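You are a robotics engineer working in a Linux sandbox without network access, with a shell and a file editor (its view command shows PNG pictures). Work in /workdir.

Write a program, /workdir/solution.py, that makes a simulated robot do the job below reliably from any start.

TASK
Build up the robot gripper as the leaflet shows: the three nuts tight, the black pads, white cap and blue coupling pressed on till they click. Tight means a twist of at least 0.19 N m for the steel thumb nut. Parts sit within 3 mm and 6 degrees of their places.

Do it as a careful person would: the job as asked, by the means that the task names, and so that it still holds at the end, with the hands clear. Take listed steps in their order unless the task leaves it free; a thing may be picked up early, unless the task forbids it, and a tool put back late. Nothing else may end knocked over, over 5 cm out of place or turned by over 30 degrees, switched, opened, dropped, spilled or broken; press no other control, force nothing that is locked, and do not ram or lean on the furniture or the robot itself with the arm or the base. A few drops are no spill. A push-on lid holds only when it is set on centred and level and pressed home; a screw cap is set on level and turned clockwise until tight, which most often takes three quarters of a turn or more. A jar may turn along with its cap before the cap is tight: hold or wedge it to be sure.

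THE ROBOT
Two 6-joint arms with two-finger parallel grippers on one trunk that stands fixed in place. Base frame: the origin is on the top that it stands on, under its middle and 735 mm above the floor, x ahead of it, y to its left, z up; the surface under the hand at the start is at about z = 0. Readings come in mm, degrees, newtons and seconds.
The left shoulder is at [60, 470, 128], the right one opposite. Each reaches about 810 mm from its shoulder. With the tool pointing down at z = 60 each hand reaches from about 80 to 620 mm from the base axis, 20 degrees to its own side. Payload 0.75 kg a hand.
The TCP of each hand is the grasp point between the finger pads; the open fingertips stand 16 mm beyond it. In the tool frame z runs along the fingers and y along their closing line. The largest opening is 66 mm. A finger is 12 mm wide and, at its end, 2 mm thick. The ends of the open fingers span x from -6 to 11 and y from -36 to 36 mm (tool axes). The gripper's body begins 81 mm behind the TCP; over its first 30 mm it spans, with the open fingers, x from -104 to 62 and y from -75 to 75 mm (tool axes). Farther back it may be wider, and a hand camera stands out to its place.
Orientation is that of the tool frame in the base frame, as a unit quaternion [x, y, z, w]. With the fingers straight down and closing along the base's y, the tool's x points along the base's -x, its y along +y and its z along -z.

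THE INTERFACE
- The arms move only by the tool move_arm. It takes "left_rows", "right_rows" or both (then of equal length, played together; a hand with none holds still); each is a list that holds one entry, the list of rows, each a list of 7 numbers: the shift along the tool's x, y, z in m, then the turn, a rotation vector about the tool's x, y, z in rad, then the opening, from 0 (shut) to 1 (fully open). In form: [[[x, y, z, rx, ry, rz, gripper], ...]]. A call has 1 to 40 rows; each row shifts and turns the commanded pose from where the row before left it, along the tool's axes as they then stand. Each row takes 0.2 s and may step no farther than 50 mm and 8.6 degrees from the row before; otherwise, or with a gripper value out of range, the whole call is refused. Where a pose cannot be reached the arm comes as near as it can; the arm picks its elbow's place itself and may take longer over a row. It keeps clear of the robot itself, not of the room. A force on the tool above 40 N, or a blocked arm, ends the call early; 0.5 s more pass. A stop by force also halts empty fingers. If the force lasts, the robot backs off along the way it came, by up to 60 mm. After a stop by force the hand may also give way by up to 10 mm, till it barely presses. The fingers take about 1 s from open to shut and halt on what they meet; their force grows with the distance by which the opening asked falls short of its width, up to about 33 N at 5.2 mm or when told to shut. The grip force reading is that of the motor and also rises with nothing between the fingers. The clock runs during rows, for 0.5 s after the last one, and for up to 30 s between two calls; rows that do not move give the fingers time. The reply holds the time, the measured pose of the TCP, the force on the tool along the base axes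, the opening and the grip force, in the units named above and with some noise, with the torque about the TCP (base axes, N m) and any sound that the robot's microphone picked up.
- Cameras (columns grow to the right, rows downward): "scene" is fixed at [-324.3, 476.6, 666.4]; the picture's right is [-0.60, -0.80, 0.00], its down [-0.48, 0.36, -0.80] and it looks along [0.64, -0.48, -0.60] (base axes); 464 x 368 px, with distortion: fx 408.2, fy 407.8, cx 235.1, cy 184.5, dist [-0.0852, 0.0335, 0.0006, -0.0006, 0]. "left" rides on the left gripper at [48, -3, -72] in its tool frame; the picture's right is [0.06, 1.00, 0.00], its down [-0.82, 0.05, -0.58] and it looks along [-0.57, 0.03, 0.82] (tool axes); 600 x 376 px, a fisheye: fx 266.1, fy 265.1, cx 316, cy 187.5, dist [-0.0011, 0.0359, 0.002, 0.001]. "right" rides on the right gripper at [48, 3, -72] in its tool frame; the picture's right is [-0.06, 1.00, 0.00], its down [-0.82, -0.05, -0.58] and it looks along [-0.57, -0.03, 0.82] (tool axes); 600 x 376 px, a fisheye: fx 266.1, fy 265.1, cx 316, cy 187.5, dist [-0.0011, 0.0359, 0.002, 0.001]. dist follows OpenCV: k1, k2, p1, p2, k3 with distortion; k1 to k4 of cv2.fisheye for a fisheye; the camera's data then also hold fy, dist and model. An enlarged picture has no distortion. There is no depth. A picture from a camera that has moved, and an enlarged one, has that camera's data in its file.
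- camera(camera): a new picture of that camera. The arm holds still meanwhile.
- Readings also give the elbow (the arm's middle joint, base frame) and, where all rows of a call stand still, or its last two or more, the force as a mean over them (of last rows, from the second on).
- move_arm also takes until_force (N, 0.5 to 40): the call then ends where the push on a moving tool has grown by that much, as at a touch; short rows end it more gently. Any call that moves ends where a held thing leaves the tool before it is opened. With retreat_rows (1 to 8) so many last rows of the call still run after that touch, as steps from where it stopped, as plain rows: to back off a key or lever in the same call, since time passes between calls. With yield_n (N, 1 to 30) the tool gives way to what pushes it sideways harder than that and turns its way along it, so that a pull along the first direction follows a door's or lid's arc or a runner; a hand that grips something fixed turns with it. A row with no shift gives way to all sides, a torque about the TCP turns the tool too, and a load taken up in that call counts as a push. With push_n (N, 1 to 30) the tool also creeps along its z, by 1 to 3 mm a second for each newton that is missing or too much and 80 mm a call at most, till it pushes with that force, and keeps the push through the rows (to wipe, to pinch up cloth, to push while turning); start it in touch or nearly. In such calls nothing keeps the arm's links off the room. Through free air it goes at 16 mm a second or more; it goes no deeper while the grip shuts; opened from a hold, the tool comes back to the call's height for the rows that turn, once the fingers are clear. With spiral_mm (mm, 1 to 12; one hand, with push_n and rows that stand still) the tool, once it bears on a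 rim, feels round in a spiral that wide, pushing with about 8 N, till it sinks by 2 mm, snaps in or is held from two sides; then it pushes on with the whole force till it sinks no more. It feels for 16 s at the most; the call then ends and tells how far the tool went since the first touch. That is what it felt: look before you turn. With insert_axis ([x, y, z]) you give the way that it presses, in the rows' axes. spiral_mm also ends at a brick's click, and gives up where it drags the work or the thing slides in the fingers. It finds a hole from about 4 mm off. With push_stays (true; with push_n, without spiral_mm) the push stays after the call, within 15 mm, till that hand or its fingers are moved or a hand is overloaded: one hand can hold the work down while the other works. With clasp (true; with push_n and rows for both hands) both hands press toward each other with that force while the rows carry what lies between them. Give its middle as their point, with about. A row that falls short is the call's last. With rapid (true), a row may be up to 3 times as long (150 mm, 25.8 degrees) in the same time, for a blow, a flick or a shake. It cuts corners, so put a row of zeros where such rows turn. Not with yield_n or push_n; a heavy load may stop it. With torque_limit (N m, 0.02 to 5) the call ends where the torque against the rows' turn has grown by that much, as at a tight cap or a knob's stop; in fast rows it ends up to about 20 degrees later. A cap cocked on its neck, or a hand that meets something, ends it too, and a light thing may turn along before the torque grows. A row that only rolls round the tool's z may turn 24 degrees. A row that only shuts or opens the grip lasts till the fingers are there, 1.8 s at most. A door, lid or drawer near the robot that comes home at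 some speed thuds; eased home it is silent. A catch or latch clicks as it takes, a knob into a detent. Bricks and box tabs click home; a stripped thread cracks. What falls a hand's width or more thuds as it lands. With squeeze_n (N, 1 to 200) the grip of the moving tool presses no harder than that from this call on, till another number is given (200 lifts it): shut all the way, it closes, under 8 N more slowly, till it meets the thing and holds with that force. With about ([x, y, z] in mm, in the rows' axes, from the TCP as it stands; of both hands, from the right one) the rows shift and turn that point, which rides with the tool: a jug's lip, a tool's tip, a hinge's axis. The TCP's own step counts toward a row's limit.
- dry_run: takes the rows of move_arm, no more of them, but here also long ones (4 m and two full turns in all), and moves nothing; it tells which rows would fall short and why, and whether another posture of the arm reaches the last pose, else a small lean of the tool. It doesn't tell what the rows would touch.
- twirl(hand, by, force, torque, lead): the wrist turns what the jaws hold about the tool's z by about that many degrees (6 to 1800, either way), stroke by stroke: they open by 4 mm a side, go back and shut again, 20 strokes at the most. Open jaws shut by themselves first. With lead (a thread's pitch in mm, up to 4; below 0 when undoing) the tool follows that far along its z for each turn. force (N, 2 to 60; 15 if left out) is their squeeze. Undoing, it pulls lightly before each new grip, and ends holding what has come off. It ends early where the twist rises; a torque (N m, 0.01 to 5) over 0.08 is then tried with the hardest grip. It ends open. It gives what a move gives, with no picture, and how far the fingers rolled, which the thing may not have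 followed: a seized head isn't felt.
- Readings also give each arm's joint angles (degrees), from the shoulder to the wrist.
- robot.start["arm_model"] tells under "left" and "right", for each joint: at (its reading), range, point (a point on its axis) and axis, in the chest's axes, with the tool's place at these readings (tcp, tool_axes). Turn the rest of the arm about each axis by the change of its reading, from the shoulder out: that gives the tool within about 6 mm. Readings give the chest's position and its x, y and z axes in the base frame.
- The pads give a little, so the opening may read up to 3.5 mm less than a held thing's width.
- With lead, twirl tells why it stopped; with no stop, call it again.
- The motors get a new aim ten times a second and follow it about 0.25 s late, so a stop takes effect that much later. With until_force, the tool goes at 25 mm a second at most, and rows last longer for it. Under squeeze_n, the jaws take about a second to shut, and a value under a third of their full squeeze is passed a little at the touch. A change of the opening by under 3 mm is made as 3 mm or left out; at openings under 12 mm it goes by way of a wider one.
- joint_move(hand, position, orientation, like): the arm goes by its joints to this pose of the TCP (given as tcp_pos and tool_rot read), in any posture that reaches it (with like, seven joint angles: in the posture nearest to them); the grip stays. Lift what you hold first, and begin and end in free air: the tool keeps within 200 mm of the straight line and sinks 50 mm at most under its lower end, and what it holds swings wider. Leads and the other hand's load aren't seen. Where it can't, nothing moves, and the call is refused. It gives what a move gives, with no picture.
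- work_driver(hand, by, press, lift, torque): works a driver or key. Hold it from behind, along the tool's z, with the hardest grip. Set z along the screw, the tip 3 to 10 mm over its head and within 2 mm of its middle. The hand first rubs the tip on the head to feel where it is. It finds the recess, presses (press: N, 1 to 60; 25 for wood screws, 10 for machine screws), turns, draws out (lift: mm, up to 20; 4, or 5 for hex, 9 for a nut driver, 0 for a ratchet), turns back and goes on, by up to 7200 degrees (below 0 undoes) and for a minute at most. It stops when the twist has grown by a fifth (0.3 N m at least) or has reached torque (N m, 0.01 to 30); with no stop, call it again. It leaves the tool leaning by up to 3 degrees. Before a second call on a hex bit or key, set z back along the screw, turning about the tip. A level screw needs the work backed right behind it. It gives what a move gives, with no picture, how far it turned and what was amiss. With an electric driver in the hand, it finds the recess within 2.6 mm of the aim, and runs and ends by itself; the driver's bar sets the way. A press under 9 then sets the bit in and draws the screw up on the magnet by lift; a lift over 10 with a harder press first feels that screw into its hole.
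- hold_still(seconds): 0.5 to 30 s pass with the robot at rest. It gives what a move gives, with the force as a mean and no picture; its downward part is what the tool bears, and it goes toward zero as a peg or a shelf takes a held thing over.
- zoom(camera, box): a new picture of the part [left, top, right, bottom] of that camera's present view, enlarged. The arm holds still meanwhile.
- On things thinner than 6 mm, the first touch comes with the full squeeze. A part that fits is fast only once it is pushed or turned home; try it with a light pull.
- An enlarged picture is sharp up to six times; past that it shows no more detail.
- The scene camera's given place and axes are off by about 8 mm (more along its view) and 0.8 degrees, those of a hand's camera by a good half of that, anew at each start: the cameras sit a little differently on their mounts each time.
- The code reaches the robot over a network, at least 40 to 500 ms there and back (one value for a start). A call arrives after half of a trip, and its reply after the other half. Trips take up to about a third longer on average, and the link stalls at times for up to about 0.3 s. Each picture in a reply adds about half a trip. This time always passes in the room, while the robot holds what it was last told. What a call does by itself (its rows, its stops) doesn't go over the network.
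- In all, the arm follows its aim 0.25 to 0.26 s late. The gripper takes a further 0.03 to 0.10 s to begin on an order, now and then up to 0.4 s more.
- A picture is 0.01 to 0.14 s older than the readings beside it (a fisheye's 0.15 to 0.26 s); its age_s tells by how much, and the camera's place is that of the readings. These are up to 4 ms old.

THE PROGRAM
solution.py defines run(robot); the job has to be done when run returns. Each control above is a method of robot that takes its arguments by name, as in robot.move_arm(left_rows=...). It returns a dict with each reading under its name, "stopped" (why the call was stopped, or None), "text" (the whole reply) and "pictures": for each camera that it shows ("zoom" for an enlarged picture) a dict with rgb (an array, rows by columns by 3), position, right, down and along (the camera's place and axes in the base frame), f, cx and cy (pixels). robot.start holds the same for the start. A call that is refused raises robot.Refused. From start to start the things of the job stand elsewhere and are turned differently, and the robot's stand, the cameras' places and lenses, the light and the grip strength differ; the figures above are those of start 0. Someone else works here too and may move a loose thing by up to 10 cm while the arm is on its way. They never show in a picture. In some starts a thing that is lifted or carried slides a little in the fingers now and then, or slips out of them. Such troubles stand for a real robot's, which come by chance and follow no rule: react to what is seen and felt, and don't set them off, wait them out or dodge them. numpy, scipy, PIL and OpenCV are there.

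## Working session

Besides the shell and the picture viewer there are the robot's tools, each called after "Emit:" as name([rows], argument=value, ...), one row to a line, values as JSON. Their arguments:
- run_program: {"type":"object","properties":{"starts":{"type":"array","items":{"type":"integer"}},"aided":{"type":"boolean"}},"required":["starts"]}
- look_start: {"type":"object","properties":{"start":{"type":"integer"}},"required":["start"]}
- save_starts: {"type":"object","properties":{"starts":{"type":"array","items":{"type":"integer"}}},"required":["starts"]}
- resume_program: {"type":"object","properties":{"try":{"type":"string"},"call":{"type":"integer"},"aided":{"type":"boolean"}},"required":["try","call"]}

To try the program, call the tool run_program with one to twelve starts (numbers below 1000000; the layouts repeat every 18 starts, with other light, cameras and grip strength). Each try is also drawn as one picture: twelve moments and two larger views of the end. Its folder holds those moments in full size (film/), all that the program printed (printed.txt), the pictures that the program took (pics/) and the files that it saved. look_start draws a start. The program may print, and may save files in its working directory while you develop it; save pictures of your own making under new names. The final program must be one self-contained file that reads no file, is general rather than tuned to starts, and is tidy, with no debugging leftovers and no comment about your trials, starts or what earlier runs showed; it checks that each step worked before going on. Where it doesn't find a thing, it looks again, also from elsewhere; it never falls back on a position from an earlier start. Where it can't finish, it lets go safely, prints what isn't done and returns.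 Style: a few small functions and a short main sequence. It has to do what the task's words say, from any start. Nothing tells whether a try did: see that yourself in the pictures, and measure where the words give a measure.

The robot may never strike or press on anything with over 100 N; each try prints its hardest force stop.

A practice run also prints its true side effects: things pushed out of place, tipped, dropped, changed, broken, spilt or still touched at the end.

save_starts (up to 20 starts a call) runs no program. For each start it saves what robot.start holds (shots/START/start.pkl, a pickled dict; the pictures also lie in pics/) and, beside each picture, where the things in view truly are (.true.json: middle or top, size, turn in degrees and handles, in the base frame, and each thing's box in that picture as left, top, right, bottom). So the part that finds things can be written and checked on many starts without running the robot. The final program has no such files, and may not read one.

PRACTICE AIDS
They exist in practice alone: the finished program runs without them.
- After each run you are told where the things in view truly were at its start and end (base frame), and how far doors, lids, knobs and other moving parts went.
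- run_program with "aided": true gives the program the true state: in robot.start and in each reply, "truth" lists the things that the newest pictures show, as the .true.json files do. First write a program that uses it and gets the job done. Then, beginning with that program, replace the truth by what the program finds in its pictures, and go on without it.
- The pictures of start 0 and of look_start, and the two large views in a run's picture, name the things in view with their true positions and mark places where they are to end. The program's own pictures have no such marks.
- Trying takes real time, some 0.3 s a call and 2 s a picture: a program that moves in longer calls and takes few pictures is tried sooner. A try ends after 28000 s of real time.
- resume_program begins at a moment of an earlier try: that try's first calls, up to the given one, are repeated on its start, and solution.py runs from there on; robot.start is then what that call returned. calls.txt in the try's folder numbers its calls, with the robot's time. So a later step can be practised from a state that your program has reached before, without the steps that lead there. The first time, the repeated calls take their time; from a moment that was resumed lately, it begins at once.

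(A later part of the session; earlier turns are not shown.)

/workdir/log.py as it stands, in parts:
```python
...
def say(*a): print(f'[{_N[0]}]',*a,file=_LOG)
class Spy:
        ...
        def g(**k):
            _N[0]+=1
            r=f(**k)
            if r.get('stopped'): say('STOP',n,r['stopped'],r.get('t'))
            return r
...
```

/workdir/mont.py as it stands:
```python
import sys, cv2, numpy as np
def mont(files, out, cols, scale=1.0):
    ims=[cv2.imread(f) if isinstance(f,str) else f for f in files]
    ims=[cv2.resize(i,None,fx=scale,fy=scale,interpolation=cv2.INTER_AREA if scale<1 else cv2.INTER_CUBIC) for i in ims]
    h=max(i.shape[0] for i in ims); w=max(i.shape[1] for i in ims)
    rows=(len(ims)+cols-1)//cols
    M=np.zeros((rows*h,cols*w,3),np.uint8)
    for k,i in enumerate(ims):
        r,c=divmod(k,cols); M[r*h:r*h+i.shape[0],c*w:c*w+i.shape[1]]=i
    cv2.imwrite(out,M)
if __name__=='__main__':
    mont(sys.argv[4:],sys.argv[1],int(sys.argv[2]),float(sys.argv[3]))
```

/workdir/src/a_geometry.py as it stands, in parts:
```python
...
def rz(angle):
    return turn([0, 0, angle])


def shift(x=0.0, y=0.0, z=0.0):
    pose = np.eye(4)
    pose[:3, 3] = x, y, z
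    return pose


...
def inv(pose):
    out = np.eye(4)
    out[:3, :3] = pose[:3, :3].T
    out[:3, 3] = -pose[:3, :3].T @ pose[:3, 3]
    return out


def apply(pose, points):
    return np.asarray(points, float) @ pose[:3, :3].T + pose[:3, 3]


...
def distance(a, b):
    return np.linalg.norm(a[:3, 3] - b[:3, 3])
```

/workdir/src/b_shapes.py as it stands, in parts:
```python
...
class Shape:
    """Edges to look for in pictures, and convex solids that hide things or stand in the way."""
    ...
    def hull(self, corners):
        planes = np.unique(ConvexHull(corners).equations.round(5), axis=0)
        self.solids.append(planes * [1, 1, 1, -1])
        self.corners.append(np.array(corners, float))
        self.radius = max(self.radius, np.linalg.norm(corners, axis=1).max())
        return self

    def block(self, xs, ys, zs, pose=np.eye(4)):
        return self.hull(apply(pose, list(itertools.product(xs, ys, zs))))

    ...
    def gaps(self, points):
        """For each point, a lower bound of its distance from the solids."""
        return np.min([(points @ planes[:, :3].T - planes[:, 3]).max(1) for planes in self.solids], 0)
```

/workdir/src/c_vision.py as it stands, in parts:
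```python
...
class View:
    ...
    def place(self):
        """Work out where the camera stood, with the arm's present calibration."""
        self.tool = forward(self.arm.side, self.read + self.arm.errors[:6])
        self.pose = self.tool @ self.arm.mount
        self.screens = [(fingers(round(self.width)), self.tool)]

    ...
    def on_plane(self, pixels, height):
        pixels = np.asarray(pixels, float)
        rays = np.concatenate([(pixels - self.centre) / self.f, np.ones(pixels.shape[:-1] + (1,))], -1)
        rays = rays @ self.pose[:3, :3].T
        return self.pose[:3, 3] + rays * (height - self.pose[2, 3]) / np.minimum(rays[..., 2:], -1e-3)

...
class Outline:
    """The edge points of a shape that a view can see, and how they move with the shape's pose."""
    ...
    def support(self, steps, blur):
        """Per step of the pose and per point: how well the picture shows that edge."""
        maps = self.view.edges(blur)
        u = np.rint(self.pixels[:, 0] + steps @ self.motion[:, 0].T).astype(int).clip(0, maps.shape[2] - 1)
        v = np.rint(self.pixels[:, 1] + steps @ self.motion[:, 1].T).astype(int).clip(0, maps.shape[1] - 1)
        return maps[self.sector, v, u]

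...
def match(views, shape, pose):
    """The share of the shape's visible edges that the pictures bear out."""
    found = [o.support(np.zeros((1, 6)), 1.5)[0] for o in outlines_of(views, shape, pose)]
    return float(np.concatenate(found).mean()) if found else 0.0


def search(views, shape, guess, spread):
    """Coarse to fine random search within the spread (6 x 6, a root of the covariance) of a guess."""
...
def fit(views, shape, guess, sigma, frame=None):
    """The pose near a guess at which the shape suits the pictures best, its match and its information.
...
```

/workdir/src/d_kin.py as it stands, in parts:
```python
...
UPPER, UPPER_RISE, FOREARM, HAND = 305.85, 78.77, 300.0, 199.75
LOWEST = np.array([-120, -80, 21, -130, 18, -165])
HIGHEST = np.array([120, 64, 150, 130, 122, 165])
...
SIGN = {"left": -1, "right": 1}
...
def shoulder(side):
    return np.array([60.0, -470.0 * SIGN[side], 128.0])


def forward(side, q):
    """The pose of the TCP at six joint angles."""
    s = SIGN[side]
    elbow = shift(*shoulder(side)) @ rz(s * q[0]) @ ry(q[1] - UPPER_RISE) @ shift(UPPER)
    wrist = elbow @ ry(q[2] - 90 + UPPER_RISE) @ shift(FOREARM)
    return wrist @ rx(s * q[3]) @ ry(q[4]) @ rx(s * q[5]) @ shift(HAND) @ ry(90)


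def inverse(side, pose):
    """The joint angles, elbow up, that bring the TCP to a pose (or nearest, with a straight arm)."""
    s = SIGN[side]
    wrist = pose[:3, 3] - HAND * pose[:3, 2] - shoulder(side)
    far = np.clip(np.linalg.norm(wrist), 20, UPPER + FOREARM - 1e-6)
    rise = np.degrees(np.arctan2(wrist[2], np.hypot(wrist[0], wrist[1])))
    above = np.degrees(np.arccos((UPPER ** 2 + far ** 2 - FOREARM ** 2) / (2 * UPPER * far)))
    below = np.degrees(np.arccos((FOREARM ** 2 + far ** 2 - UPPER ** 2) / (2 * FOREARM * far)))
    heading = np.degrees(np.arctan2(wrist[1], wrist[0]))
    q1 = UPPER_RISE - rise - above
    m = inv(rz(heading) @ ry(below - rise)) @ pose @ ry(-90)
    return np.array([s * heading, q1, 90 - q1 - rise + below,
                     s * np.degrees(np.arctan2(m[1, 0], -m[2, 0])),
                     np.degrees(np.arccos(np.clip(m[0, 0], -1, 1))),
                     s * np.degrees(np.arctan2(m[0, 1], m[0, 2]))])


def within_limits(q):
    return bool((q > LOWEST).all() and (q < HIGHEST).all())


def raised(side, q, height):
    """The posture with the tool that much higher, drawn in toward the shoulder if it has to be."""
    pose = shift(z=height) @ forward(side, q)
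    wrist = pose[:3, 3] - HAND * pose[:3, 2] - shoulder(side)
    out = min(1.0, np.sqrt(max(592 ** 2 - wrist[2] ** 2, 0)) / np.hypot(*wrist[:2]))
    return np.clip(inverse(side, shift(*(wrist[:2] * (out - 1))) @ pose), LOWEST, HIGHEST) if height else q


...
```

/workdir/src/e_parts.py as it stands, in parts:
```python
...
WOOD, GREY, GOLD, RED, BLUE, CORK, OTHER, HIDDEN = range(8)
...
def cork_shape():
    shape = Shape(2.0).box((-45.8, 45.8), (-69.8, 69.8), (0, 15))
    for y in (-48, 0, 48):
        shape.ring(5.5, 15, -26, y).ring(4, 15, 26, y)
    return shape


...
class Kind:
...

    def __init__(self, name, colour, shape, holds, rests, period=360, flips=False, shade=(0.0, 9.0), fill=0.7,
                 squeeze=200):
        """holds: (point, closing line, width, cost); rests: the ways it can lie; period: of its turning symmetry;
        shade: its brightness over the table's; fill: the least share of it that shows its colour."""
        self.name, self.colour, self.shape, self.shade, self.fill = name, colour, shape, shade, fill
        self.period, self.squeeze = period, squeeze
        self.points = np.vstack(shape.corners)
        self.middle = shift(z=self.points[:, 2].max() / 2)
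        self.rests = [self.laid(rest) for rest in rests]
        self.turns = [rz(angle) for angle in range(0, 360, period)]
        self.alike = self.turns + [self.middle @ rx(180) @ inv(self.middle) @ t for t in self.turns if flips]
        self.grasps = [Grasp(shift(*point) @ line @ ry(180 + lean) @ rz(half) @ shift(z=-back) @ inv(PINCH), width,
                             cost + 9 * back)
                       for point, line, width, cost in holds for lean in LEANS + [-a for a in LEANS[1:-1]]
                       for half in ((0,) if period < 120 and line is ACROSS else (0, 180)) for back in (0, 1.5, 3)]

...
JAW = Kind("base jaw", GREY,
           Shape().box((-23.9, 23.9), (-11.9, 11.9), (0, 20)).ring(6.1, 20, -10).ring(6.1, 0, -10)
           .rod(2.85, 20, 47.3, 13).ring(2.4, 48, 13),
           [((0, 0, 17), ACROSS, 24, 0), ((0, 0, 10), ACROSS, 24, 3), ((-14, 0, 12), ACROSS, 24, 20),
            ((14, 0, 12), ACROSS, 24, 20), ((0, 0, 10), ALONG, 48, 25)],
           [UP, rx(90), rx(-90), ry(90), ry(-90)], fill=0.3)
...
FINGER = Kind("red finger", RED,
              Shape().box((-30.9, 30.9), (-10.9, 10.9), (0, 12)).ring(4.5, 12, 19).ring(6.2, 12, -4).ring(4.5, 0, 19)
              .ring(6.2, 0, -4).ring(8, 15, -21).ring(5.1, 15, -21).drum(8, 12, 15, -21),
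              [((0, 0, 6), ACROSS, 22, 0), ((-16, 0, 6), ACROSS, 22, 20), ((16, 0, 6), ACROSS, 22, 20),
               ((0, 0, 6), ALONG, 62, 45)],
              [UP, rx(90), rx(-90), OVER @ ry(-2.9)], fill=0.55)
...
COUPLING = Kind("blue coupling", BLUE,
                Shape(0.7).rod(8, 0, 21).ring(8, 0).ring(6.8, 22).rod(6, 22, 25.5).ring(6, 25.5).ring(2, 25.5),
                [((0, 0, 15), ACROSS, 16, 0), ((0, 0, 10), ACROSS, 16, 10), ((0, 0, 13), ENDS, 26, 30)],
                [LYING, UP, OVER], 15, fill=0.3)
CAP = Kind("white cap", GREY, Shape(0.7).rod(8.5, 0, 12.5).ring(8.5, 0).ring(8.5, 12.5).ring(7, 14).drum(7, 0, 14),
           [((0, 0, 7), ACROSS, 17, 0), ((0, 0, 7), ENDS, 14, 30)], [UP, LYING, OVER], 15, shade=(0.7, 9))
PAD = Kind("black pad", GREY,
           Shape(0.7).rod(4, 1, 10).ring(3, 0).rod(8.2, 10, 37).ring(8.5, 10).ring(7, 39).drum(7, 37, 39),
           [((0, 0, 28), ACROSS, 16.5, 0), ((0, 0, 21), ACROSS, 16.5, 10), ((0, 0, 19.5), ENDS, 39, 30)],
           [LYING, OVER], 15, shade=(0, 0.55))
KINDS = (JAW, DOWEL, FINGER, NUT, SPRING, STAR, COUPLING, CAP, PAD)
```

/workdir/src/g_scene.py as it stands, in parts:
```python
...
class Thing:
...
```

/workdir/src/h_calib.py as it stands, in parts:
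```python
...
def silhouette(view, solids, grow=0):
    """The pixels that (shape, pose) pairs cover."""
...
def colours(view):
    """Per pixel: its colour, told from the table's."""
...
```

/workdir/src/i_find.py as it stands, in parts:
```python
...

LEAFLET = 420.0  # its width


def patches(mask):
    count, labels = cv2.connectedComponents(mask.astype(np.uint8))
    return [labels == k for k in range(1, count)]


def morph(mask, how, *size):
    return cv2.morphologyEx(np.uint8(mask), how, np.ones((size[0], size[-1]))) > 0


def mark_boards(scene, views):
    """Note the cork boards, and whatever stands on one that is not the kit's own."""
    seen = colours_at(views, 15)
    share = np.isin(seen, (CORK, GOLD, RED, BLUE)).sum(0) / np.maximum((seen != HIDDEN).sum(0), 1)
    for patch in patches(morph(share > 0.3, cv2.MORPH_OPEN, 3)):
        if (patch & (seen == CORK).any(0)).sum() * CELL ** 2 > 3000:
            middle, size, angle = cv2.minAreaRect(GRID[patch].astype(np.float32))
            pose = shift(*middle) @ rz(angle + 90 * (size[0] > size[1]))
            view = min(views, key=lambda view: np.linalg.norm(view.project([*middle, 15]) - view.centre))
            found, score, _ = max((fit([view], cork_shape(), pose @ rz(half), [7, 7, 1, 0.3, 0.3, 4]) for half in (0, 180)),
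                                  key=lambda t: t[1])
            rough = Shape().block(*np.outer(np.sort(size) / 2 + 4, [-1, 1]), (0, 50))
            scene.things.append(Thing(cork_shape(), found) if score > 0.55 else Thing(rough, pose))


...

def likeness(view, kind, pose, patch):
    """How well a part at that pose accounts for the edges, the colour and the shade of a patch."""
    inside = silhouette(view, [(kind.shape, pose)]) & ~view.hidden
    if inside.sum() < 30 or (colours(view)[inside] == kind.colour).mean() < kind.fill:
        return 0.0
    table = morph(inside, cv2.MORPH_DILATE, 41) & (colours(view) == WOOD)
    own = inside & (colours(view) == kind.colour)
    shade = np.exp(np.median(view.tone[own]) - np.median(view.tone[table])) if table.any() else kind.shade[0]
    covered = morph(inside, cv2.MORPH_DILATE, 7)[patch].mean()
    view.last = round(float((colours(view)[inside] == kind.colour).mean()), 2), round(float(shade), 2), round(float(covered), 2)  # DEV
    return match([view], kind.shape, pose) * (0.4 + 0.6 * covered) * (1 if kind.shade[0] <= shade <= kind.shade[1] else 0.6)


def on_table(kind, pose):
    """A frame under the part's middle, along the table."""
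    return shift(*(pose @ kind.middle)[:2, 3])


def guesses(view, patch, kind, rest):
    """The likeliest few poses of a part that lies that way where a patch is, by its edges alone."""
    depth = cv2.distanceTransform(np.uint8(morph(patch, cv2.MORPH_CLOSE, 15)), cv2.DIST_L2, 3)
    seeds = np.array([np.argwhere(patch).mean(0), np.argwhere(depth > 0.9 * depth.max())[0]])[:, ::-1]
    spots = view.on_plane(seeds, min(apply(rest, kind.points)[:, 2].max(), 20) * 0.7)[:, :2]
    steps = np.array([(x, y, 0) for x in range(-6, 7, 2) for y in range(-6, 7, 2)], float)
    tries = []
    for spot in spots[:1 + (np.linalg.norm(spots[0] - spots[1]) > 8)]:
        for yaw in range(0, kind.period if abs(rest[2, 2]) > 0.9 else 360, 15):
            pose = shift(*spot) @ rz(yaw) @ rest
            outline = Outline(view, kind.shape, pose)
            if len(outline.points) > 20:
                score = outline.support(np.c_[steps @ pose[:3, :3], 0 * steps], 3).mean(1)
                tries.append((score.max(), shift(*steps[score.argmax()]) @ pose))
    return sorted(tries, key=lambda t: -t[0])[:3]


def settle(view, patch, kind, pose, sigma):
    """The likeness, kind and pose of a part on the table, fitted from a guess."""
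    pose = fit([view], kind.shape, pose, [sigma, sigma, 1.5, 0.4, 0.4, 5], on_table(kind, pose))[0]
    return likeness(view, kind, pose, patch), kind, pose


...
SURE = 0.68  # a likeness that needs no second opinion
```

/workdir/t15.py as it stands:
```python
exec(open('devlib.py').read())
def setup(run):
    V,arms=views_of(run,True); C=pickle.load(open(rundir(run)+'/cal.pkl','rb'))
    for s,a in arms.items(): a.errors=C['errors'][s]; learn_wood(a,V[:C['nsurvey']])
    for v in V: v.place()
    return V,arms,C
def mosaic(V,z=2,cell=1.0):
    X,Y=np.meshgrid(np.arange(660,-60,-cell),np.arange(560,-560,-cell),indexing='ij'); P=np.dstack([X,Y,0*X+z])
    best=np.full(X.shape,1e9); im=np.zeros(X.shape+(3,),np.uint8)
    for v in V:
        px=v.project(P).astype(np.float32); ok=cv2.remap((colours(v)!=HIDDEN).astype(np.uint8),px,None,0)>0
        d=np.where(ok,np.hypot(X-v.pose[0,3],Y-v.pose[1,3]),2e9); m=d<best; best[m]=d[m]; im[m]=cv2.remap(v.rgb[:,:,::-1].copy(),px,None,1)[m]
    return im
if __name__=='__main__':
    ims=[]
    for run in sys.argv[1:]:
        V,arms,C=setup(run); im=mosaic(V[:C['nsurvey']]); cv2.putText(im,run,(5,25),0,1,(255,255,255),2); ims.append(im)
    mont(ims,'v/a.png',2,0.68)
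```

View /workdir/v/a.png

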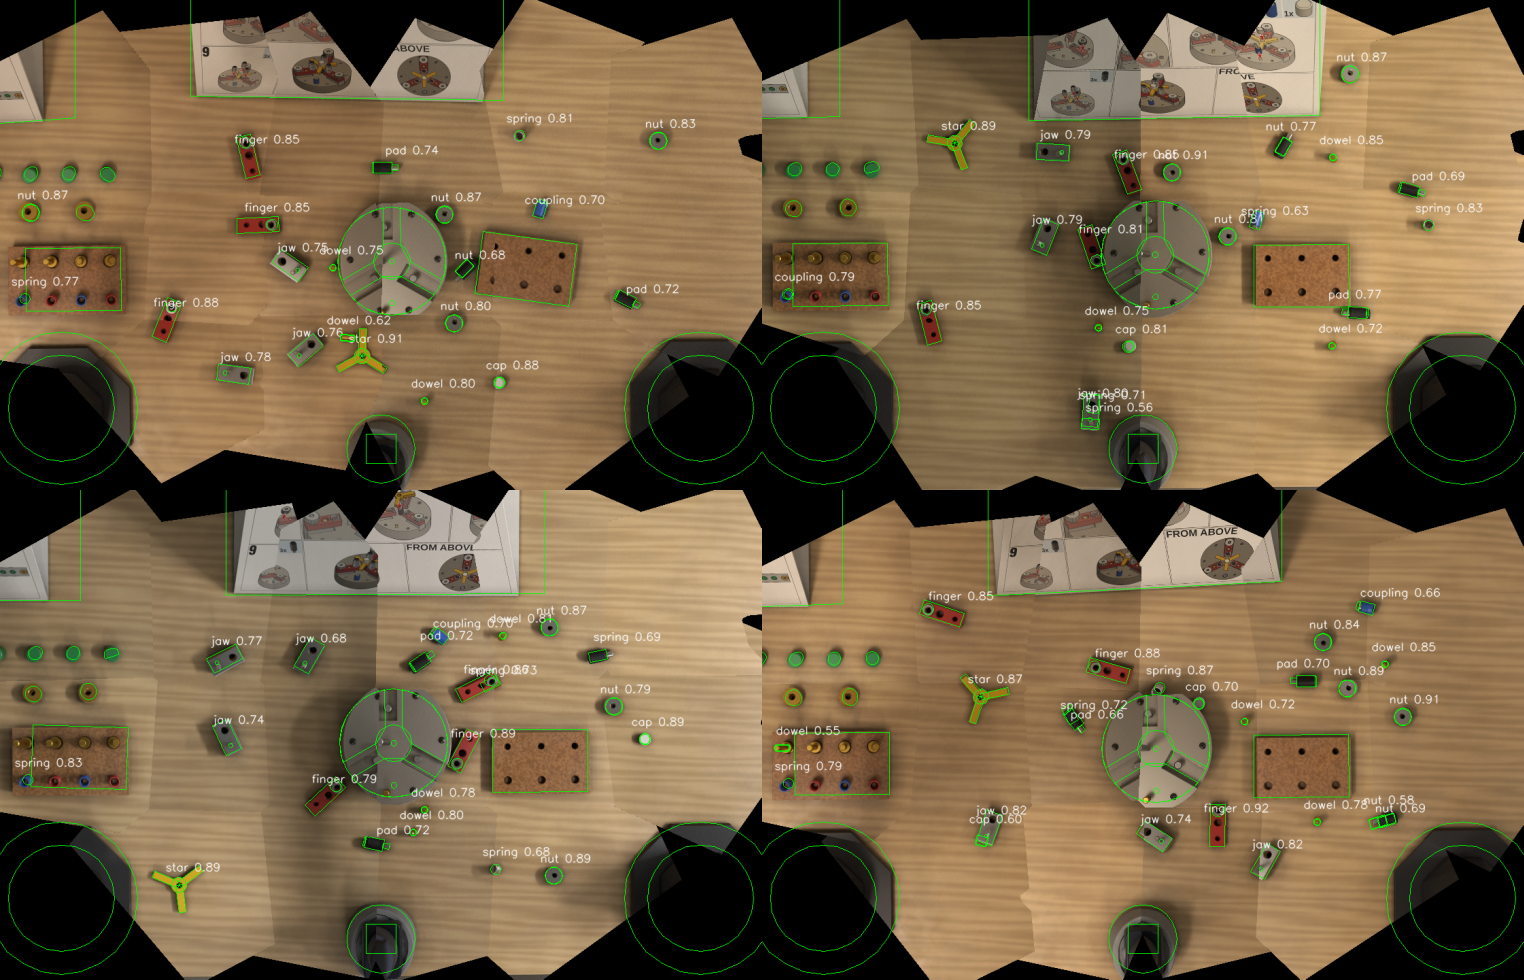

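```bash
cd /workdir && cat v/deta.log v/detb.log | grep -E "start|spring|pad|cap|coupl" | cut -c10- | awk 'length>0' | head -130
```

```text
11
3 [219. 530.] 244 spring 0.8 0.77 (0.21, 0.85, 1.0)
15 [144. 231.] 45 spring 0.26 None (0.18, 1.03, 0.9)
17 [414.  -4.] 917 black pad 0.74 1.0 (0.79, 0.43, 1.0)
20 [ 220. -361.] 866 black pad 0.72 1.0 (0.82, 0.47, 1.0)
24 [ 460. -203.] 204 spring 0.81 1.0 (0.59, 0.96, 1.0)
24 [ 354. -234.] 570 blue coupling 0.64 1.0 (0.72, 0.79, 1.0)
26 [ 262. -125.] 893 spring 0.66 1.0 (0.97, 0.62, 0.91)
26 [ 352. -235.] 487 blue coupling 0.63 1.0 (0.77, 0.78, 1.0)
28 [  97. -175.] 327 white cap 0.88 1.0 (0.94, 1.41, 1.0)
32 [365.  -7.] 48 spring 0.63 0.41 (0.75, 1.04, 0.99)
32 [ 350. -233.] 468 blue coupling 0.7 0.96 (0.78, 0.74, 1.0)
32 [ 250. -111.] 41 spring 0.46 None (0.24, 0.95, 1.0)
13
3 [225. 524.] 415 blue coupling 0.79 0.85 (0.68, 1.16, 1.0)
11 [71. 70.] 368 spring 0.72 0.78 (0.71, 1.39, 0.81)
11 [71. 58.] 64 spring 0.65 0.59 (0.68, 1.27, 1.0)
13 [46. 79.] 1079 spring 0.56 1.0 (0.93, 1.21, 0.64)
13 [150.  21.] 432 white cap 0.81 1.0 (0.95, 1.39, 1.0)
20 [ 330. -420.] 122 spring 0.83 1.0 (0.47, 0.87, 1.0)
20 [ 379. -394.] 494 spring 0.65 1.0 (0.88, 0.4, 0.9)
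20 [ 374. -412.] 39 spring 0.41 None (0.42, 0.66, 1.0)
22 [ 381. -394.] 457 black pad 0.69 1.0 (0.76, 0.41, 1.0)
26 [ 201. -315.] 914 black pad 0.77 0.92 (0.83, 0.49, 1.0)
26 [ 337. -169.] 549 spring 0.67 1.0 (0.15, 0.93, 0.99)
32 [ 337. -168.] 511 blue coupling 0.64 1.0 (0.72, 0.8, 1.0)
34 [ 461. -219.] 54 spring 0.35 None (0.18, 0.92, 1.0)
34 [ 338. -167.] 481 spring 0.63 1.0 (0.16, 0.75, 1.0)
16
3 [233. 523.] 363 spring 0.83 0.81 (0.17, 1.15, 1.0)
13 [139.   7.] 892 black pad 0.72 1.0 (0.85, 0.42, 1.0)
17 [408. -61.] 1229 black pad 0.72 1.0 (0.87, 0.45, 1.0)
20 [ 168. -512.] 77 spring 0.53 0.33 (0.66, 0.59, 0.98)
20 [ 294. -389.] 350 white cap 0.89 1.0 (0.97, 1.43, 1.0)
20 [ 411. -312.] 215 spring 0.86 0.59 (0.68, 0.45, 1.0)
22 [ 417. -322.] 613 spring 0.69 1.0 (0.95, 0.43, 0.91)
24 [446. -87.] 1104 blue coupling 0.7 1.0 (0.81, 0.81, 1.0)
24 [ 476. -433.] 70 spring 0.17 None (0.16, 1.03, 1.0)
26 [ 377. -168.] 328 spring 0.76 0.76 (0.24, 0.89, 0.93)
28 [ 103. -168.] 280 spring 0.68 1.0 (0.78, 0.94, 1.0)
30 [ 102. -172.] 245 spring 0.68 1.0 (0.75, 0.72, 1.0)
2
3 [204. 481.] 73 spring 0.12 None (0.17, 1.04, 1.0)
3 [227. 524.] 498 spring 0.79 0.93 (0.24, 0.82, 1.0)
9 [332. 110.] 191 spring 0.74 0.77 (0.62, 0.44, 1.0)
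13 [137. 238.] 32 white cap 0.6 1.0 (0.98, 1.26, 0.95)
15 [311.  95.] 168 black pad 0.68 1.0 (0.79, 0.46, 1.0)
17 [370. -26.] 403 spring 0.87 0.96 (0.74, 1.28, 1.0)
17 [311.  94.] 159 black pad 0.66 1.0 (0.77, 0.46, 1.0)
22 [ 487. -330.] 767 blue coupling 0.68 1.0 (0.79, 0.75, 1.0)
24 [ 379. -238.] 574 black pad 0.7 1.0 (0.83, 0.44, 1.0)
24 [ 486. -329.] 493 blue coupling 0.66 1.0 (0.73, 0.73, 1.0)
26 [ 176. -356.] 1146 black pad 0.61 1.0 (0.84, 0.43, 1.0)
32 [346. -83.] 309 white cap 0.75 0.73 (0.98, 1.3, 1.0)
34 [357.  22.] 71 spring 0.31 None (0.22, 1.12, 0.93)
4
3 [199. 517.] 199 spring 0.3 None (0.25, 1.07, 0.87)
3 [203. 478.] 87 spring 0.23 None (0.4, 1.03, 0.94)
3 [226. 520.] 369 spring 0.81 0.83 (0.28, 0.77, 1.0)
5 [326. 517.] 82 spring 0.37 None (0.18, 1.18, 1.0)
15 [191. -38.] 57 spring 0.48 None (0.76, 1.07, 0.84)
15 [136. 193.] 65 spring 0.28 None (0.24, 1.08, 1.0)
15 [144. 205.] 91 spring 0.23 None (0.25, 1.06, 0.79)
15 [148. 225.] 117 spring 0.25 None (0.28, 1.05, 0.97)
17 [438.   7.] 780 black pad 0.76 1.0 (0.82, 0.42, 1.0)
20 [ 344. -382.] 306 white cap 0.9 1.0 (0.92, 1.38, 1.0)
22 [ 373. -336.] 611 black pad 0.77 1.0 (0.86, 0.46, 1.0)
24 [ 343. -197.] 439 spring 0.8 1.0 (0.89, 0.89, 1.0)
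30 [ 73. -55.] 727 blue coupling 0.63 1.0 (0.81, 0.82, 1.0)
34 [439. -62.] 653 black pad 0.75 1.0 (0.85, 0.46, 1.0)
7
3 [229. 523.] 365 spring 0.87 0.79 (0.16, 1.05, 1.0)
22 [ 453. -294.] 779 black pad 0.73 1.0 (0.82, 0.48, 1.0)
24 [ 447. -137.] 1007 black pad 0.76 1.0 (0.85, 0.44, 1.0)
24 [ 382. -174.] 418 spring 0.81 1.0 (0.84, 0.87, 1.0)
24 [ 466. -435.] 109 spring 0.28 None (0.18, 1.03, 0.94)
26 [ 256. -133.] 459 white cap 0.84 1.0 (0.95, 1.69, 1.0)
32 [ 381. -119.] 645 spring 0.67 1.0 (0.15, 0.72, 0.96)
32 [ 329. -110.] 58 spring 0.55 1.0 (0.21, 1.01, 1.0)
34 [ 381. -118.] 493 spring 0.63 1.0 (0.21, 0.67, 0.97)
8
3 [231. 520.] 543 spring 0.82 0.87 (0.17, 0.74, 1.0)
7 [328. 343.] 197 spring 0.41 None (0.39, 0.9, 0.68)
15 [273.  76.] 612 black pad 0.76 0.99 (0.85, 0.5, 1.0)
24 [ 443. -173.] 507 white cap 0.88 1.0 (0.96, 1.43, 1.0)
24 [ 466. -290.] 520 blue coupling 0.67 1.0 (0.81, 0.76, 1.0)
24 [ 342. -302.] 511 black pad 0.82 1.0 (0.81, 0.48, 1.0)
26 [ 221. -286.] 825 black pad 0.73 1.0 (0.88, 0.53, 1.0)
30 [ 121. -111.] 131 spring 0.87 1.0 (0.49, 0.95, 1.0)
0
3 [189. 498.] 158 spring 0.19 None (0.18, 1.08, 1.0)
3 [201. 518.] 339 spring 0.27 None (0.34, 1.03, 0.98)
3 [229. 522.] 423 spring 0.81 0.85 (0.24, 0.84, 1.0)
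7 [404. 134.] 235 spring 0.79 0.91 (0.74, 0.82, 1.0)
7 [358. 366.] 37 spring 0.12 None (0.16, 1.1, 1.0)
20 [ 354. -344.] 578 black pad 0.74 1.0 (0.81, 0.45, 1.0)
24 [ 431. -188.] 691 black pad 0.76 1.0 (0.86, 0.46, 1.0)
26 [ 176. -110.] 97 spring 0.11 None (0.16, 1.06, 1.0)
26 [ 284. -109.] 462 blue coupling 0.61 0.9 (0.69, 0.9, 1.0)
30 [181. -75.] 337 white cap 0.9 1.0 (0.92, 1.48, 1.0)
32 [214.  53.] 83 spring 0.57 0.44 (0.88, 1.21, 0.81)
34 [360.  24.] 120 spring 0.31 None (0.19, 1.12, 0.64)
34 [452. -70.] 638 black pad 0.75 1.0 (0.85, 0.43, 1.0)
5
3 [225. 520.] 441 spring 0.82 0.83 (0.16, 0.65, 1.0)
7 [387.  65.] 123 spring 0.65 0.52 (0.6, 1.59, 1.0)
9 [221. 135.] 364 spring 0.74 1.0 (0.87, 0.93, 1.0)
11 [ 10. 366.] 41 spring 0.51 0.39 (0.24, 0.86, 1.0)
17 [381. -95.] 1125 blue coupling 0.69 1.0 (0.72, 0.83, 1.0)
20 [ 215. -327.] 1169 black pad 0.69 1.0 (0.86, 0.51, 0.97)
24 [ 365. -190.] 832 black pad 0.75 0.99 (0.87, 0.49, 0.99)
26 [ 191. -226.] 1070 black pad 0.73 1.0 (0.87, 0.52, 1.0)
26 [ 236. -126.] 598 white cap 0.86 1.0 (0.93, 1.53, 1.0)
```

```bash
cd /workdir && python3 - <<'E'
s=open('src/i_find.py').read()
head=s[:s.index('def likeness')]
head=head.replace("if score > 0.55 else Thing(rough, pose))","if score > 0.55 and max(size) < 165 else Thing(rough, pose))")
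head=head.replace("LEAFLET = 420.0  # its width\n","LEAFLET = 420.0  # its width\nSURE = 0.68  # a likeness that needs no second opinion\nNEAR = 230.0  # a view from nearer than this overrules the earlier ones\n")
s=head+'''def likeness(view, kind, pose, patch):
    """How well a part at that pose accounts for the edges, the colour and the shade of a patch."""
    inside = silhouette(view, [(kind.shape, pose)]) & ~view.hidden
    own = inside & (colours(view) == kind.colour)
    if own.sum() < max(20, kind.fill * inside.sum()):
        return 0.0
    table = morph(inside, cv2.MORPH_DILATE, 15) & ~inside & ~view.hidden
    shade = np.median(view.rgb[own]) / np.median(view.rgb[table]) if table.any() else kind.shade[0]
    covered = morph(inside, cv2.MORPH_DILATE, 7)[patch].mean()
    view.last = round(own.sum() / inside.sum(), 2), round(float(shade), 2), round(float(covered), 2)  # DEV
    return match([view], kind.shape, pose) * (0.4 + 0.6 * covered) * (1 if kind.shade[0] <= shade <= kind.shade[1] else 0.6)


def on_table(kind, pose):
    """A frame under the part's middle, along the table."""
    return shift(*(pose @ kind.middle)[:2, 3])


def guesses(view, patch, kind, rest):
    """The likeliest few poses of a part that lies that way where a patch is, by its edges alone."""
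    depth = cv2.distanceTransform(np.uint8(morph(patch, cv2.MORPH_CLOSE, 15)), cv2.DIST_L2, 3)
    seeds = np.array([np.argwhere(patch).mean(0), np.argwhere(depth > 0.9 * depth.max())[0]])[:, ::-1]
    spots = view.on_plane(seeds, min(apply(rest, kind.points)[:, 2].max(), 20) * 0.7)[:, :2]
    steps = np.array([(x, y, 0) for x in range(-8, 9, 2) for y in range(-8, 9, 2)], float)
    blur = 3 if view.pose[2, 3] > NEAR else 6
    tries = []
    for spot in spots[:1 + (np.linalg.norm(spots[0] - spots[1]) > 8)]:
        for yaw in range(0, kind.period if abs(rest[2, 2]) > 0.9 else 360, 15):
            pose = shift(*spot) @ rz(yaw) @ rest
            outline = Outline(view, kind.shape, pose)
            if len(outline.points) > 20:
                score = outline.support(np.c_[steps @ pose[:3, :3], 0 * steps], blur).mean(1)
                tries.append((score.max(), shift(*steps[score.argmax()]) @ pose))
    return sorted(tries, key=lambda t: -t[0])[:3]


def settle(view, patch, kind, pose, sigma):
    """The likeness, kind and pose of a part on the table, fitted from a guess."""
    pose = fit([view], kind.shape, pose, [sigma, sigma, 1.5, 0.4, 0.4, 5], on_table(kind, pose))[0]
    return likeness(view, kind, pose, patch), kind, pose


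def identify(view, patch, hints, whole):
    """How surely a patch shows a part, its kind and its pose: as a known thing, else in the usual ways to lie, else in any."""
    shown = np.bincount(colours(view)[patch], minlength=8) / patch.sum()
    colour = next((c for c in (RED, BLUE, GOLD) if shown[c] > 0.25), GREY)
    patch = patch & (colours(view) == colour)
    found = [(0.0, None, None)] + [settle(view, patch, t.kind, t.pose, 4) for t in hints if t.kind.colour == colour]
    for rests, doubt in ((slice(1), 0.0), (slice(1, None), 0.08)):
        if whole and patch.sum() > 20 and max(t[0] for t in found) < SURE:
            rough = [(likeness(view, kind, pose, patch) ** 0.3 * score, kind, pose) for kind in KINDS if kind.colour == colour
                     for rest in kind.rests[rests] for score, pose in guesses(view, patch, kind, rest)]
            fitted = [settle(view, patch, kind, pose, 1.5) for score, kind, pose in sorted(rough, key=lambda g: -g[0])[:4] if score]
            found += [(score - doubt, kind, pose) for score, kind, pose in fitted]
    best = max(found, key=lambda t: t[0])
    if best[1] in (JAW, FINGER, COUPLING, PAD):
        frame = on_table(*best[1:])
        best = max(best, settle(view, patch, best[1], frame @ rz(180) @ inv(frame) @ best[2], 3), key=lambda t: t[0])
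    return best


def in_sight(view, thing):
    """The share of a thing's edges that nothing hides in a view."""
    screens, view.screens = view.screens, []
    whole = Outline(view, thing.shape, thing.pose, framed=False).seen.sum()
    view.screens = screens
    return Outline(view, thing.shape, thing.pose).seen.sum() / max(whole, 1)


def lump(outline):
    """Something unknown that stands on these points of the table."""
    middle = np.r_[outline.mean(0)[:2], 0]
    rim = cv2.convexHull((outline - middle)[:, :2].astype(np.float32))[:, 0]
    return Thing(Shape().hull([(*(0.8 * p), z) for p in rim for z in (0, 20)]), shift(*middle), loose=True)


def sighted(scene, view):
    """The loose things that a view shows."""
    coloured = ~np.isin(colours(view), (WOOD, CORK, HIDDEN)) & ~view.hidden
    known = [(t, silhouette(view, [(t.shape, t.pose)], 4)) for t in scene.things if t.loose and t.kind]
    found = []
    for _ in range(3):
        taken = silhouette(view, [(t.shape, t.pose) for t in found], round(2.5 * view.f / view.pose[2, 3]))
        for patch in patches(morph(coloured & ~taken, cv2.MORPH_CLOSE, 5)):
            outline = view.on_plane(np.argwhere(patch)[:, ::-1], 10)
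            area = patch.sum() * (np.linalg.norm(outline[0] - view.pose[:3, 3]) / view.f) ** 2
            if not 35 < area < 5000 or outline[:, 0].mean() < 0:
                continue
            whole = patch[2:-2, 2:-2].sum() == patch.sum()
            score, kind, pose = identify(view, patch, [t for t, covered in known if covered[patch].mean() > 0.2], whole)
            thing = Thing(kind.shape, pose, kind, True) if score > 0.5 else None
            if kind: say('   patch', view.n, outline.mean(0)[:2].round(), round(area), kind and kind.name, round(score, 2), thing and round(in_sight(view, thing), 2), kind and likeness(view, kind, pose, patch) and view.last)  # DEV
            if thing and in_sight(view, thing) > 0.5 and not any(clash(thing, other) for other in found):
                thing.score = score * min(1.0, 0.1 + in_sight(view, thing))
                found.append(thing)
            elif area > 120 and whole and not morph(patch, cv2.MORPH_DILATE, 5)[view.hidden | taken].any():
                found.append(lump(outline))
            else:
                coloured &= ~patch
    return found


def clash(a, b):
    """Whether two things would stand in the same place."""
    return distance(a.pose, b.pose) < 60 and any(
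        p.shape.gaps(apply(inv(p.pose) @ q.pose, [c.mean(0) for c in q.shape.corners])).min() < 1 for p, q in ((a, b), (b, a)))


def take_in(scene, view):
    """Bring the list of loose things up to date with a view; gives those that it shows."""
    view.screens = view.screens[:1] + [(t.shape, t.pose) for t in scene.fixtures + scene.things if not t.loose]
    view.hidden = silhouette(view, view.screens, 3)
    found = sighted(scene, view)
    for old in [thing for thing in scene.things if thing.loose]:
        near = distance(view.pose, old.pose) < NEAR
        rivals = [new for new in found if clash(new, old) or new.kind and new.kind is old.kind
                  and distance(new.pose @ new.kind.middle, old.pose @ new.kind.middle) < 9.5]
        covered = silhouette(view, [(old.shape, old.pose)])
        clear = covered[3:-3, 3:-3].sum() == covered.sum() > 0 and view.hidden[covered].mean() < 0.15
        if old.kind and old.kind.colour == GREY and clear and (colours(view)[covered] == GOLD).mean() > 0.5:
            old.kind, old.score = None, 1.0
        if rivals and max(new.score for new in rivals) < old.score - 0.25 * near:
            found = [new for new in found if new not in rivals]
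        elif rivals or clear and (near or (colours(view)[covered] == WOOD).mean() > 0.9):
            scene.things.remove(old)
    scene.things += found
    return found


'''
open('src/i_find.py','w').write(s)
s=open('src/e_parts.py').read()
s=s.replace("shade=(0.0, 9.0), fill=0.7","shade=(0.45, 9.0), fill=0.7").replace("shade=(0.7, 9))","shade=(0.9, 9))").replace("shade=(0, 0.55))","shade=(0, 0.6))")
open('src/e_parts.py','w').write(s)
E
cat > det.sh <<'E'
export OMP_NUM_THREADS=1 OPENBLAS_NUM_THREADS=1; (o=a python3 t19.py 013_start11 013_start13 013_start16 013_start2 > v/a.txt 2>&1 &  o=b python3 t19.py 013_start4 013_start7 013_start8 012_start0 012_start5 > v/b.txt 2>&1; wait); cat v/a.txt v/b.txt
E
bash det.sh; cat v/deta.log v/detb.log | python3 -c "
import sys,re,collections,numpy as np
D=collections.defaultdict(list)
for l in sys.stdin:
    m=re.search(r'\] \d+ (.*) (\S+) (\S+) \((?:np.float64\()?([\d.]+)\)?, (\S+), (\S+)\)',l)
    if m and float(m[2])>0.55: D[m[1]].append([float(m[i]) for i in (2,4,5,6)])
for k,v in D.items(): print(k,len(v),np.percentile(v,[0,10,50,100],axis=0).T.round(2).tolist())"
```

```text
  MISSED ejector star [152.0, 27.0, 4.0]
013_start11 24 s [3, 3, 3, 4, 1, 1, 1, 1, 3] err [10.4   7.99  1.84] min score 0.6218123566609923
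013_start13 20 s [3, 3, 3, 3, 1, 1, 1, 1, 3] err [8.18 8.61 1.01] min score 0.6650757193565369
013_start16 24 s [3, 3, 3, 3, 1, 1, 1, 1, 3] err [9.34 4.45 1.36] min score 0.6836972832679749
013_start2 21 s [3, 4, 3, 3, 1, 1, 2, 1, 3] err [9.27 2.72 1.65] min score 0.5141267254777601
013_start4 25 s [3, 4, 3, 3, 1, 1, 2, 1, 3] err [4.57 7.55 1.7 ] min score 0.5376873159991856
013_start7 17 s [3, 3, 3, 3, 1, 1, 1, 1, 3] err [5.07 7.39 1.46] min score 0.626194953918457
013_start8 17 s [3, 4, 3, 3, 1, 1, 2, 1, 3] err [5.95 4.14 2.06] min score 0.5097551895733372
012_start0 21 s [3, 4, 3, 3, 1, 1, 2, 1, 3] err [4.56 8.35 1.35] min score 0.5696109238930028
012_start5 22 s [3, 4, 3, 3, 1, 1, 2, 1, 3] err [4.22 7.97 2.06] min score 0.5379603732235824
thumb nut 79 [[0.6, 0.79, 0.85, 0.94], [0.34, 0.65, 0.72, 0.9], [0.57, 1.02, 1.21, 2.79], [0.84, 1.0, 1.0, 1.0]]
red finger 82 [[0.56, 0.81, 0.86, 0.92], [0.58, 0.72, 0.8, 0.93], [0.37, 0.51, 0.6, 0.92], [0.8, 1.0, 1.0, 1.0]]
base jaw 74 [[0.65, 0.69, 0.77, 0.9], [0.34, 0.56, 0.78, 0.94], [0.93, 1.05, 1.42, 4.58], [0.77, 1.0, 1.0, 1.0]]
yellow star 32 [[0.69, 0.85, 0.89, 0.93], [0.87, 0.94, 0.98, 1.0], [0.94, 1.11, 1.52, 2.16], [0.7, 1.0, 1.0, 1.0]]
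brass dowel 76 [[0.57, 0.68, 0.77, 0.9], [0.56, 0.84, 0.9, 0.99], [0.59, 0.7, 0.8, 1.21], [0.55, 1.0, 1.0, 1.0]]
black pad 71 [[0.6, 0.65, 0.73, 0.82], [0.7, 0.78, 0.83, 0.89], [0.34, 0.36, 0.42, 0.56], [0.92, 0.99, 1.0, 1.0]]
spring 34 [[0.59, 0.62, 0.74, 0.91], [0.43, 0.47, 0.77, 0.89], [0.46, 0.77, 1.02, 1.96], [0.88, 1.0, 1.0, 1.0]]
blue coupling 27 [[0.57, 0.62, 0.67, 0.76], [0.48, 0.66, 0.75, 0.81], [0.49, 0.57, 0.84, 1.08], [0.94, 1.0, 1.0, 1.0]]
white cap 27 [[0.68, 0.78, 0.85, 0.9], [0.74, 0.8, 0.91, 1.0], [0.95, 1.58, 1.76, 2.56], [0.91, 1.0, 1.0, 1.0]]
```

View /workdir/v/b.png

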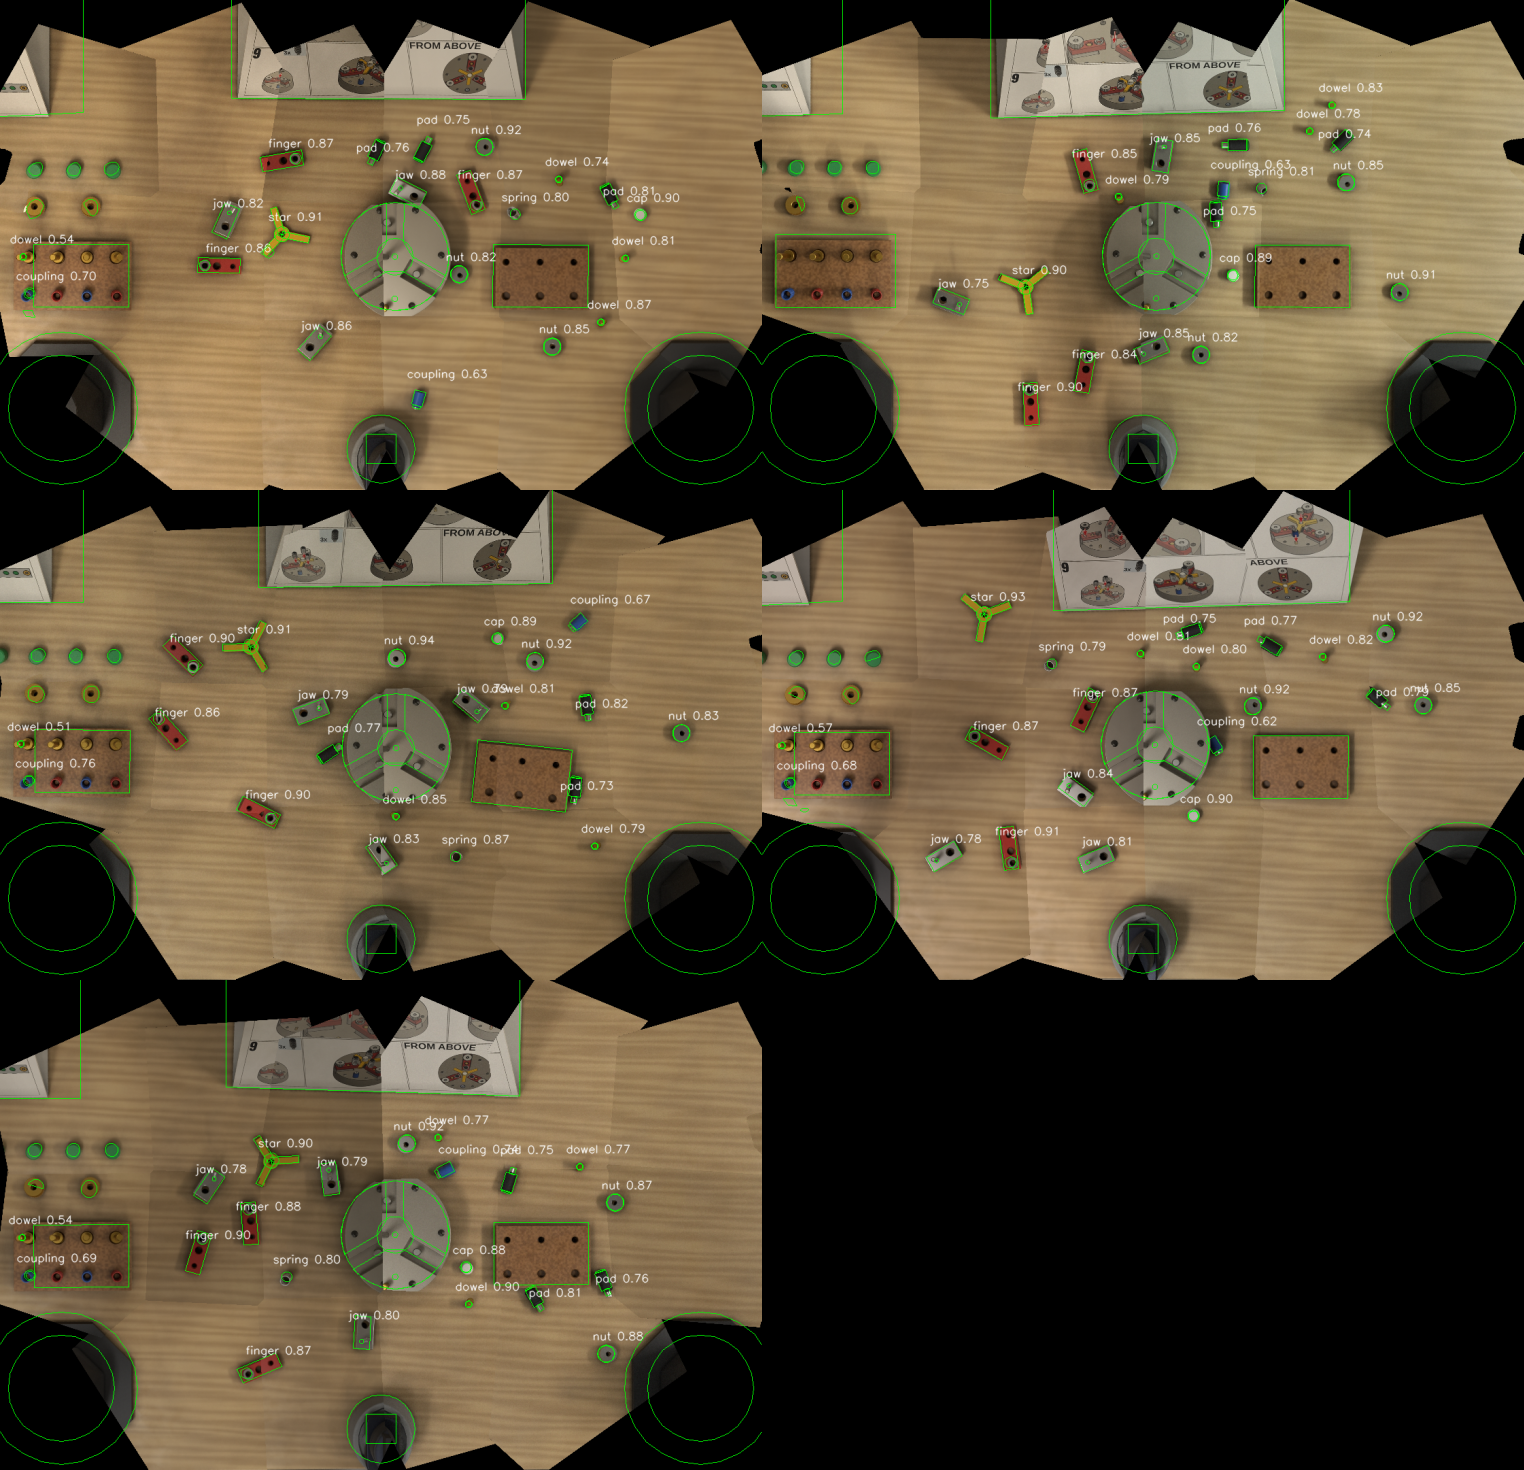

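```bash
cd /workdir && python3 - <<'E'
s=open('src/i_find.py').read()
s=s.replace("""            rough = Shape().block(*np.outer(np.sort(size) / 2 + 4, [-1, 1]), (0, 50))
            scene.things.append(Thing(cork_shape(), found) if score > 0.55 and max(size) < 165 else Thing(rough, pose))""",
"""            laden = np.isin(seen, (GOLD, RED, BLUE)).any(0)[morph(patch, cv2.MORPH_ERODE, 7)].mean() > 0.1
            say('cork', middle, size, score, np.isin(seen, (GOLD, RED, BLUE)).any(0)[morph(patch, cv2.MORPH_ERODE, 7)].mean())  # DEV
            rough = Shape().block(*np.outer(np.sort(size) / 2 + 8, [-1, 1]), (0, 50 if laden else 17))
            scene.things.append(Thing(rough, pose) if laden or score < 0.55 else Thing(cork_shape(), found))""")
open('src/i_find.py','w').write(s)

s=open('src/d_kin.py').read()
a=s.index('def inverse'); b=s.index('def raised')
s=s[:a]+'''def inverse(side, pose):
    """The joint angles, elbow up, that bring the TCP to a pose (or nearest, with a straight arm); takes arrays too."""
    s, (x, y, z, place) = SIGN[side], np.moveaxis(pose[..., :3, :], (-1, -2), (0, 1))
    wrist = ((place - HAND * z).T - shoulder(side)).T
    far = np.clip(np.linalg.norm(wrist, axis=0), 20, UPPER + FOREARM - 1e-6)
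    rise, heading = np.arctan2(wrist[2], np.hypot(wrist[0], wrist[1])), np.arctan2(wrist[1], wrist[0])
    above = np.arccos((UPPER ** 2 + far ** 2 - FOREARM ** 2) / (2 * UPPER * far))
    below = np.arccos((FOREARM ** 2 + far ** 2 - UPPER ** 2) / (2 * FOREARM * far))

    def from_forearm(v):
        out, across = np.cos(heading) * v[0] + np.sin(heading) * v[1], np.cos(heading) * v[1] - np.sin(heading) * v[0]
        cos, sin = np.cos(below - rise), np.sin(below - rise)
        return cos * out - sin * v[2], across, sin * out + cos * v[2]

    x, y, z = map(from_forearm, (x, y, z))
    angles = [s * heading, -rise - above, above + below, s * np.arctan2(z[1], -z[2]), np.arccos(np.clip(z[0], -1, 1)),
              s * np.arctan2(y[0], -x[0])]
    return np.degrees(np.stack(angles, -1)) + [0, UPPER_RISE, 90 - UPPER_RISE, 0, 0, 0]


def within_limits(q):
    return ((q > LOWEST) & (q < HIGHEST)).all(-1)


'''+s[b:]
open('src/d_kin.py','w').write(s)
E
python3 - <<'E'
exec(open('/workdir/devlib.py').read())
r=np.random.default_rng(0); Q=r.uniform(LOWEST,HIGHEST,(200,6)); Q[:,1]=r.uniform(-30,60,200); Q[:,2]=r.uniform(21,110,200)
for s in SIGN:
    T=np.array([forward(s,q) for q in Q]); print(np.abs(inverse(s,T)-Q).max(), np.abs(inverse(s,T[3])-Q[3]).max(), np.abs(inverse(s,T.reshape(10,20,4,4))-Q.reshape(10,20,6)).max())
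t=time.time(); [inverse('left',T[0]) for _ in range(1000)]; print(time.time()-t)
print([len(k.grasps) for k in KINDS])
E
```

```text
329.1650746502052 2.842170943040401e-14 329.1650746502052
329.1650746502052 2.842170943040401e-14 329.1650746502052
0.0432281494140625
[960, 384, 768, 288, 192, 384, 384, 288, 384]
```

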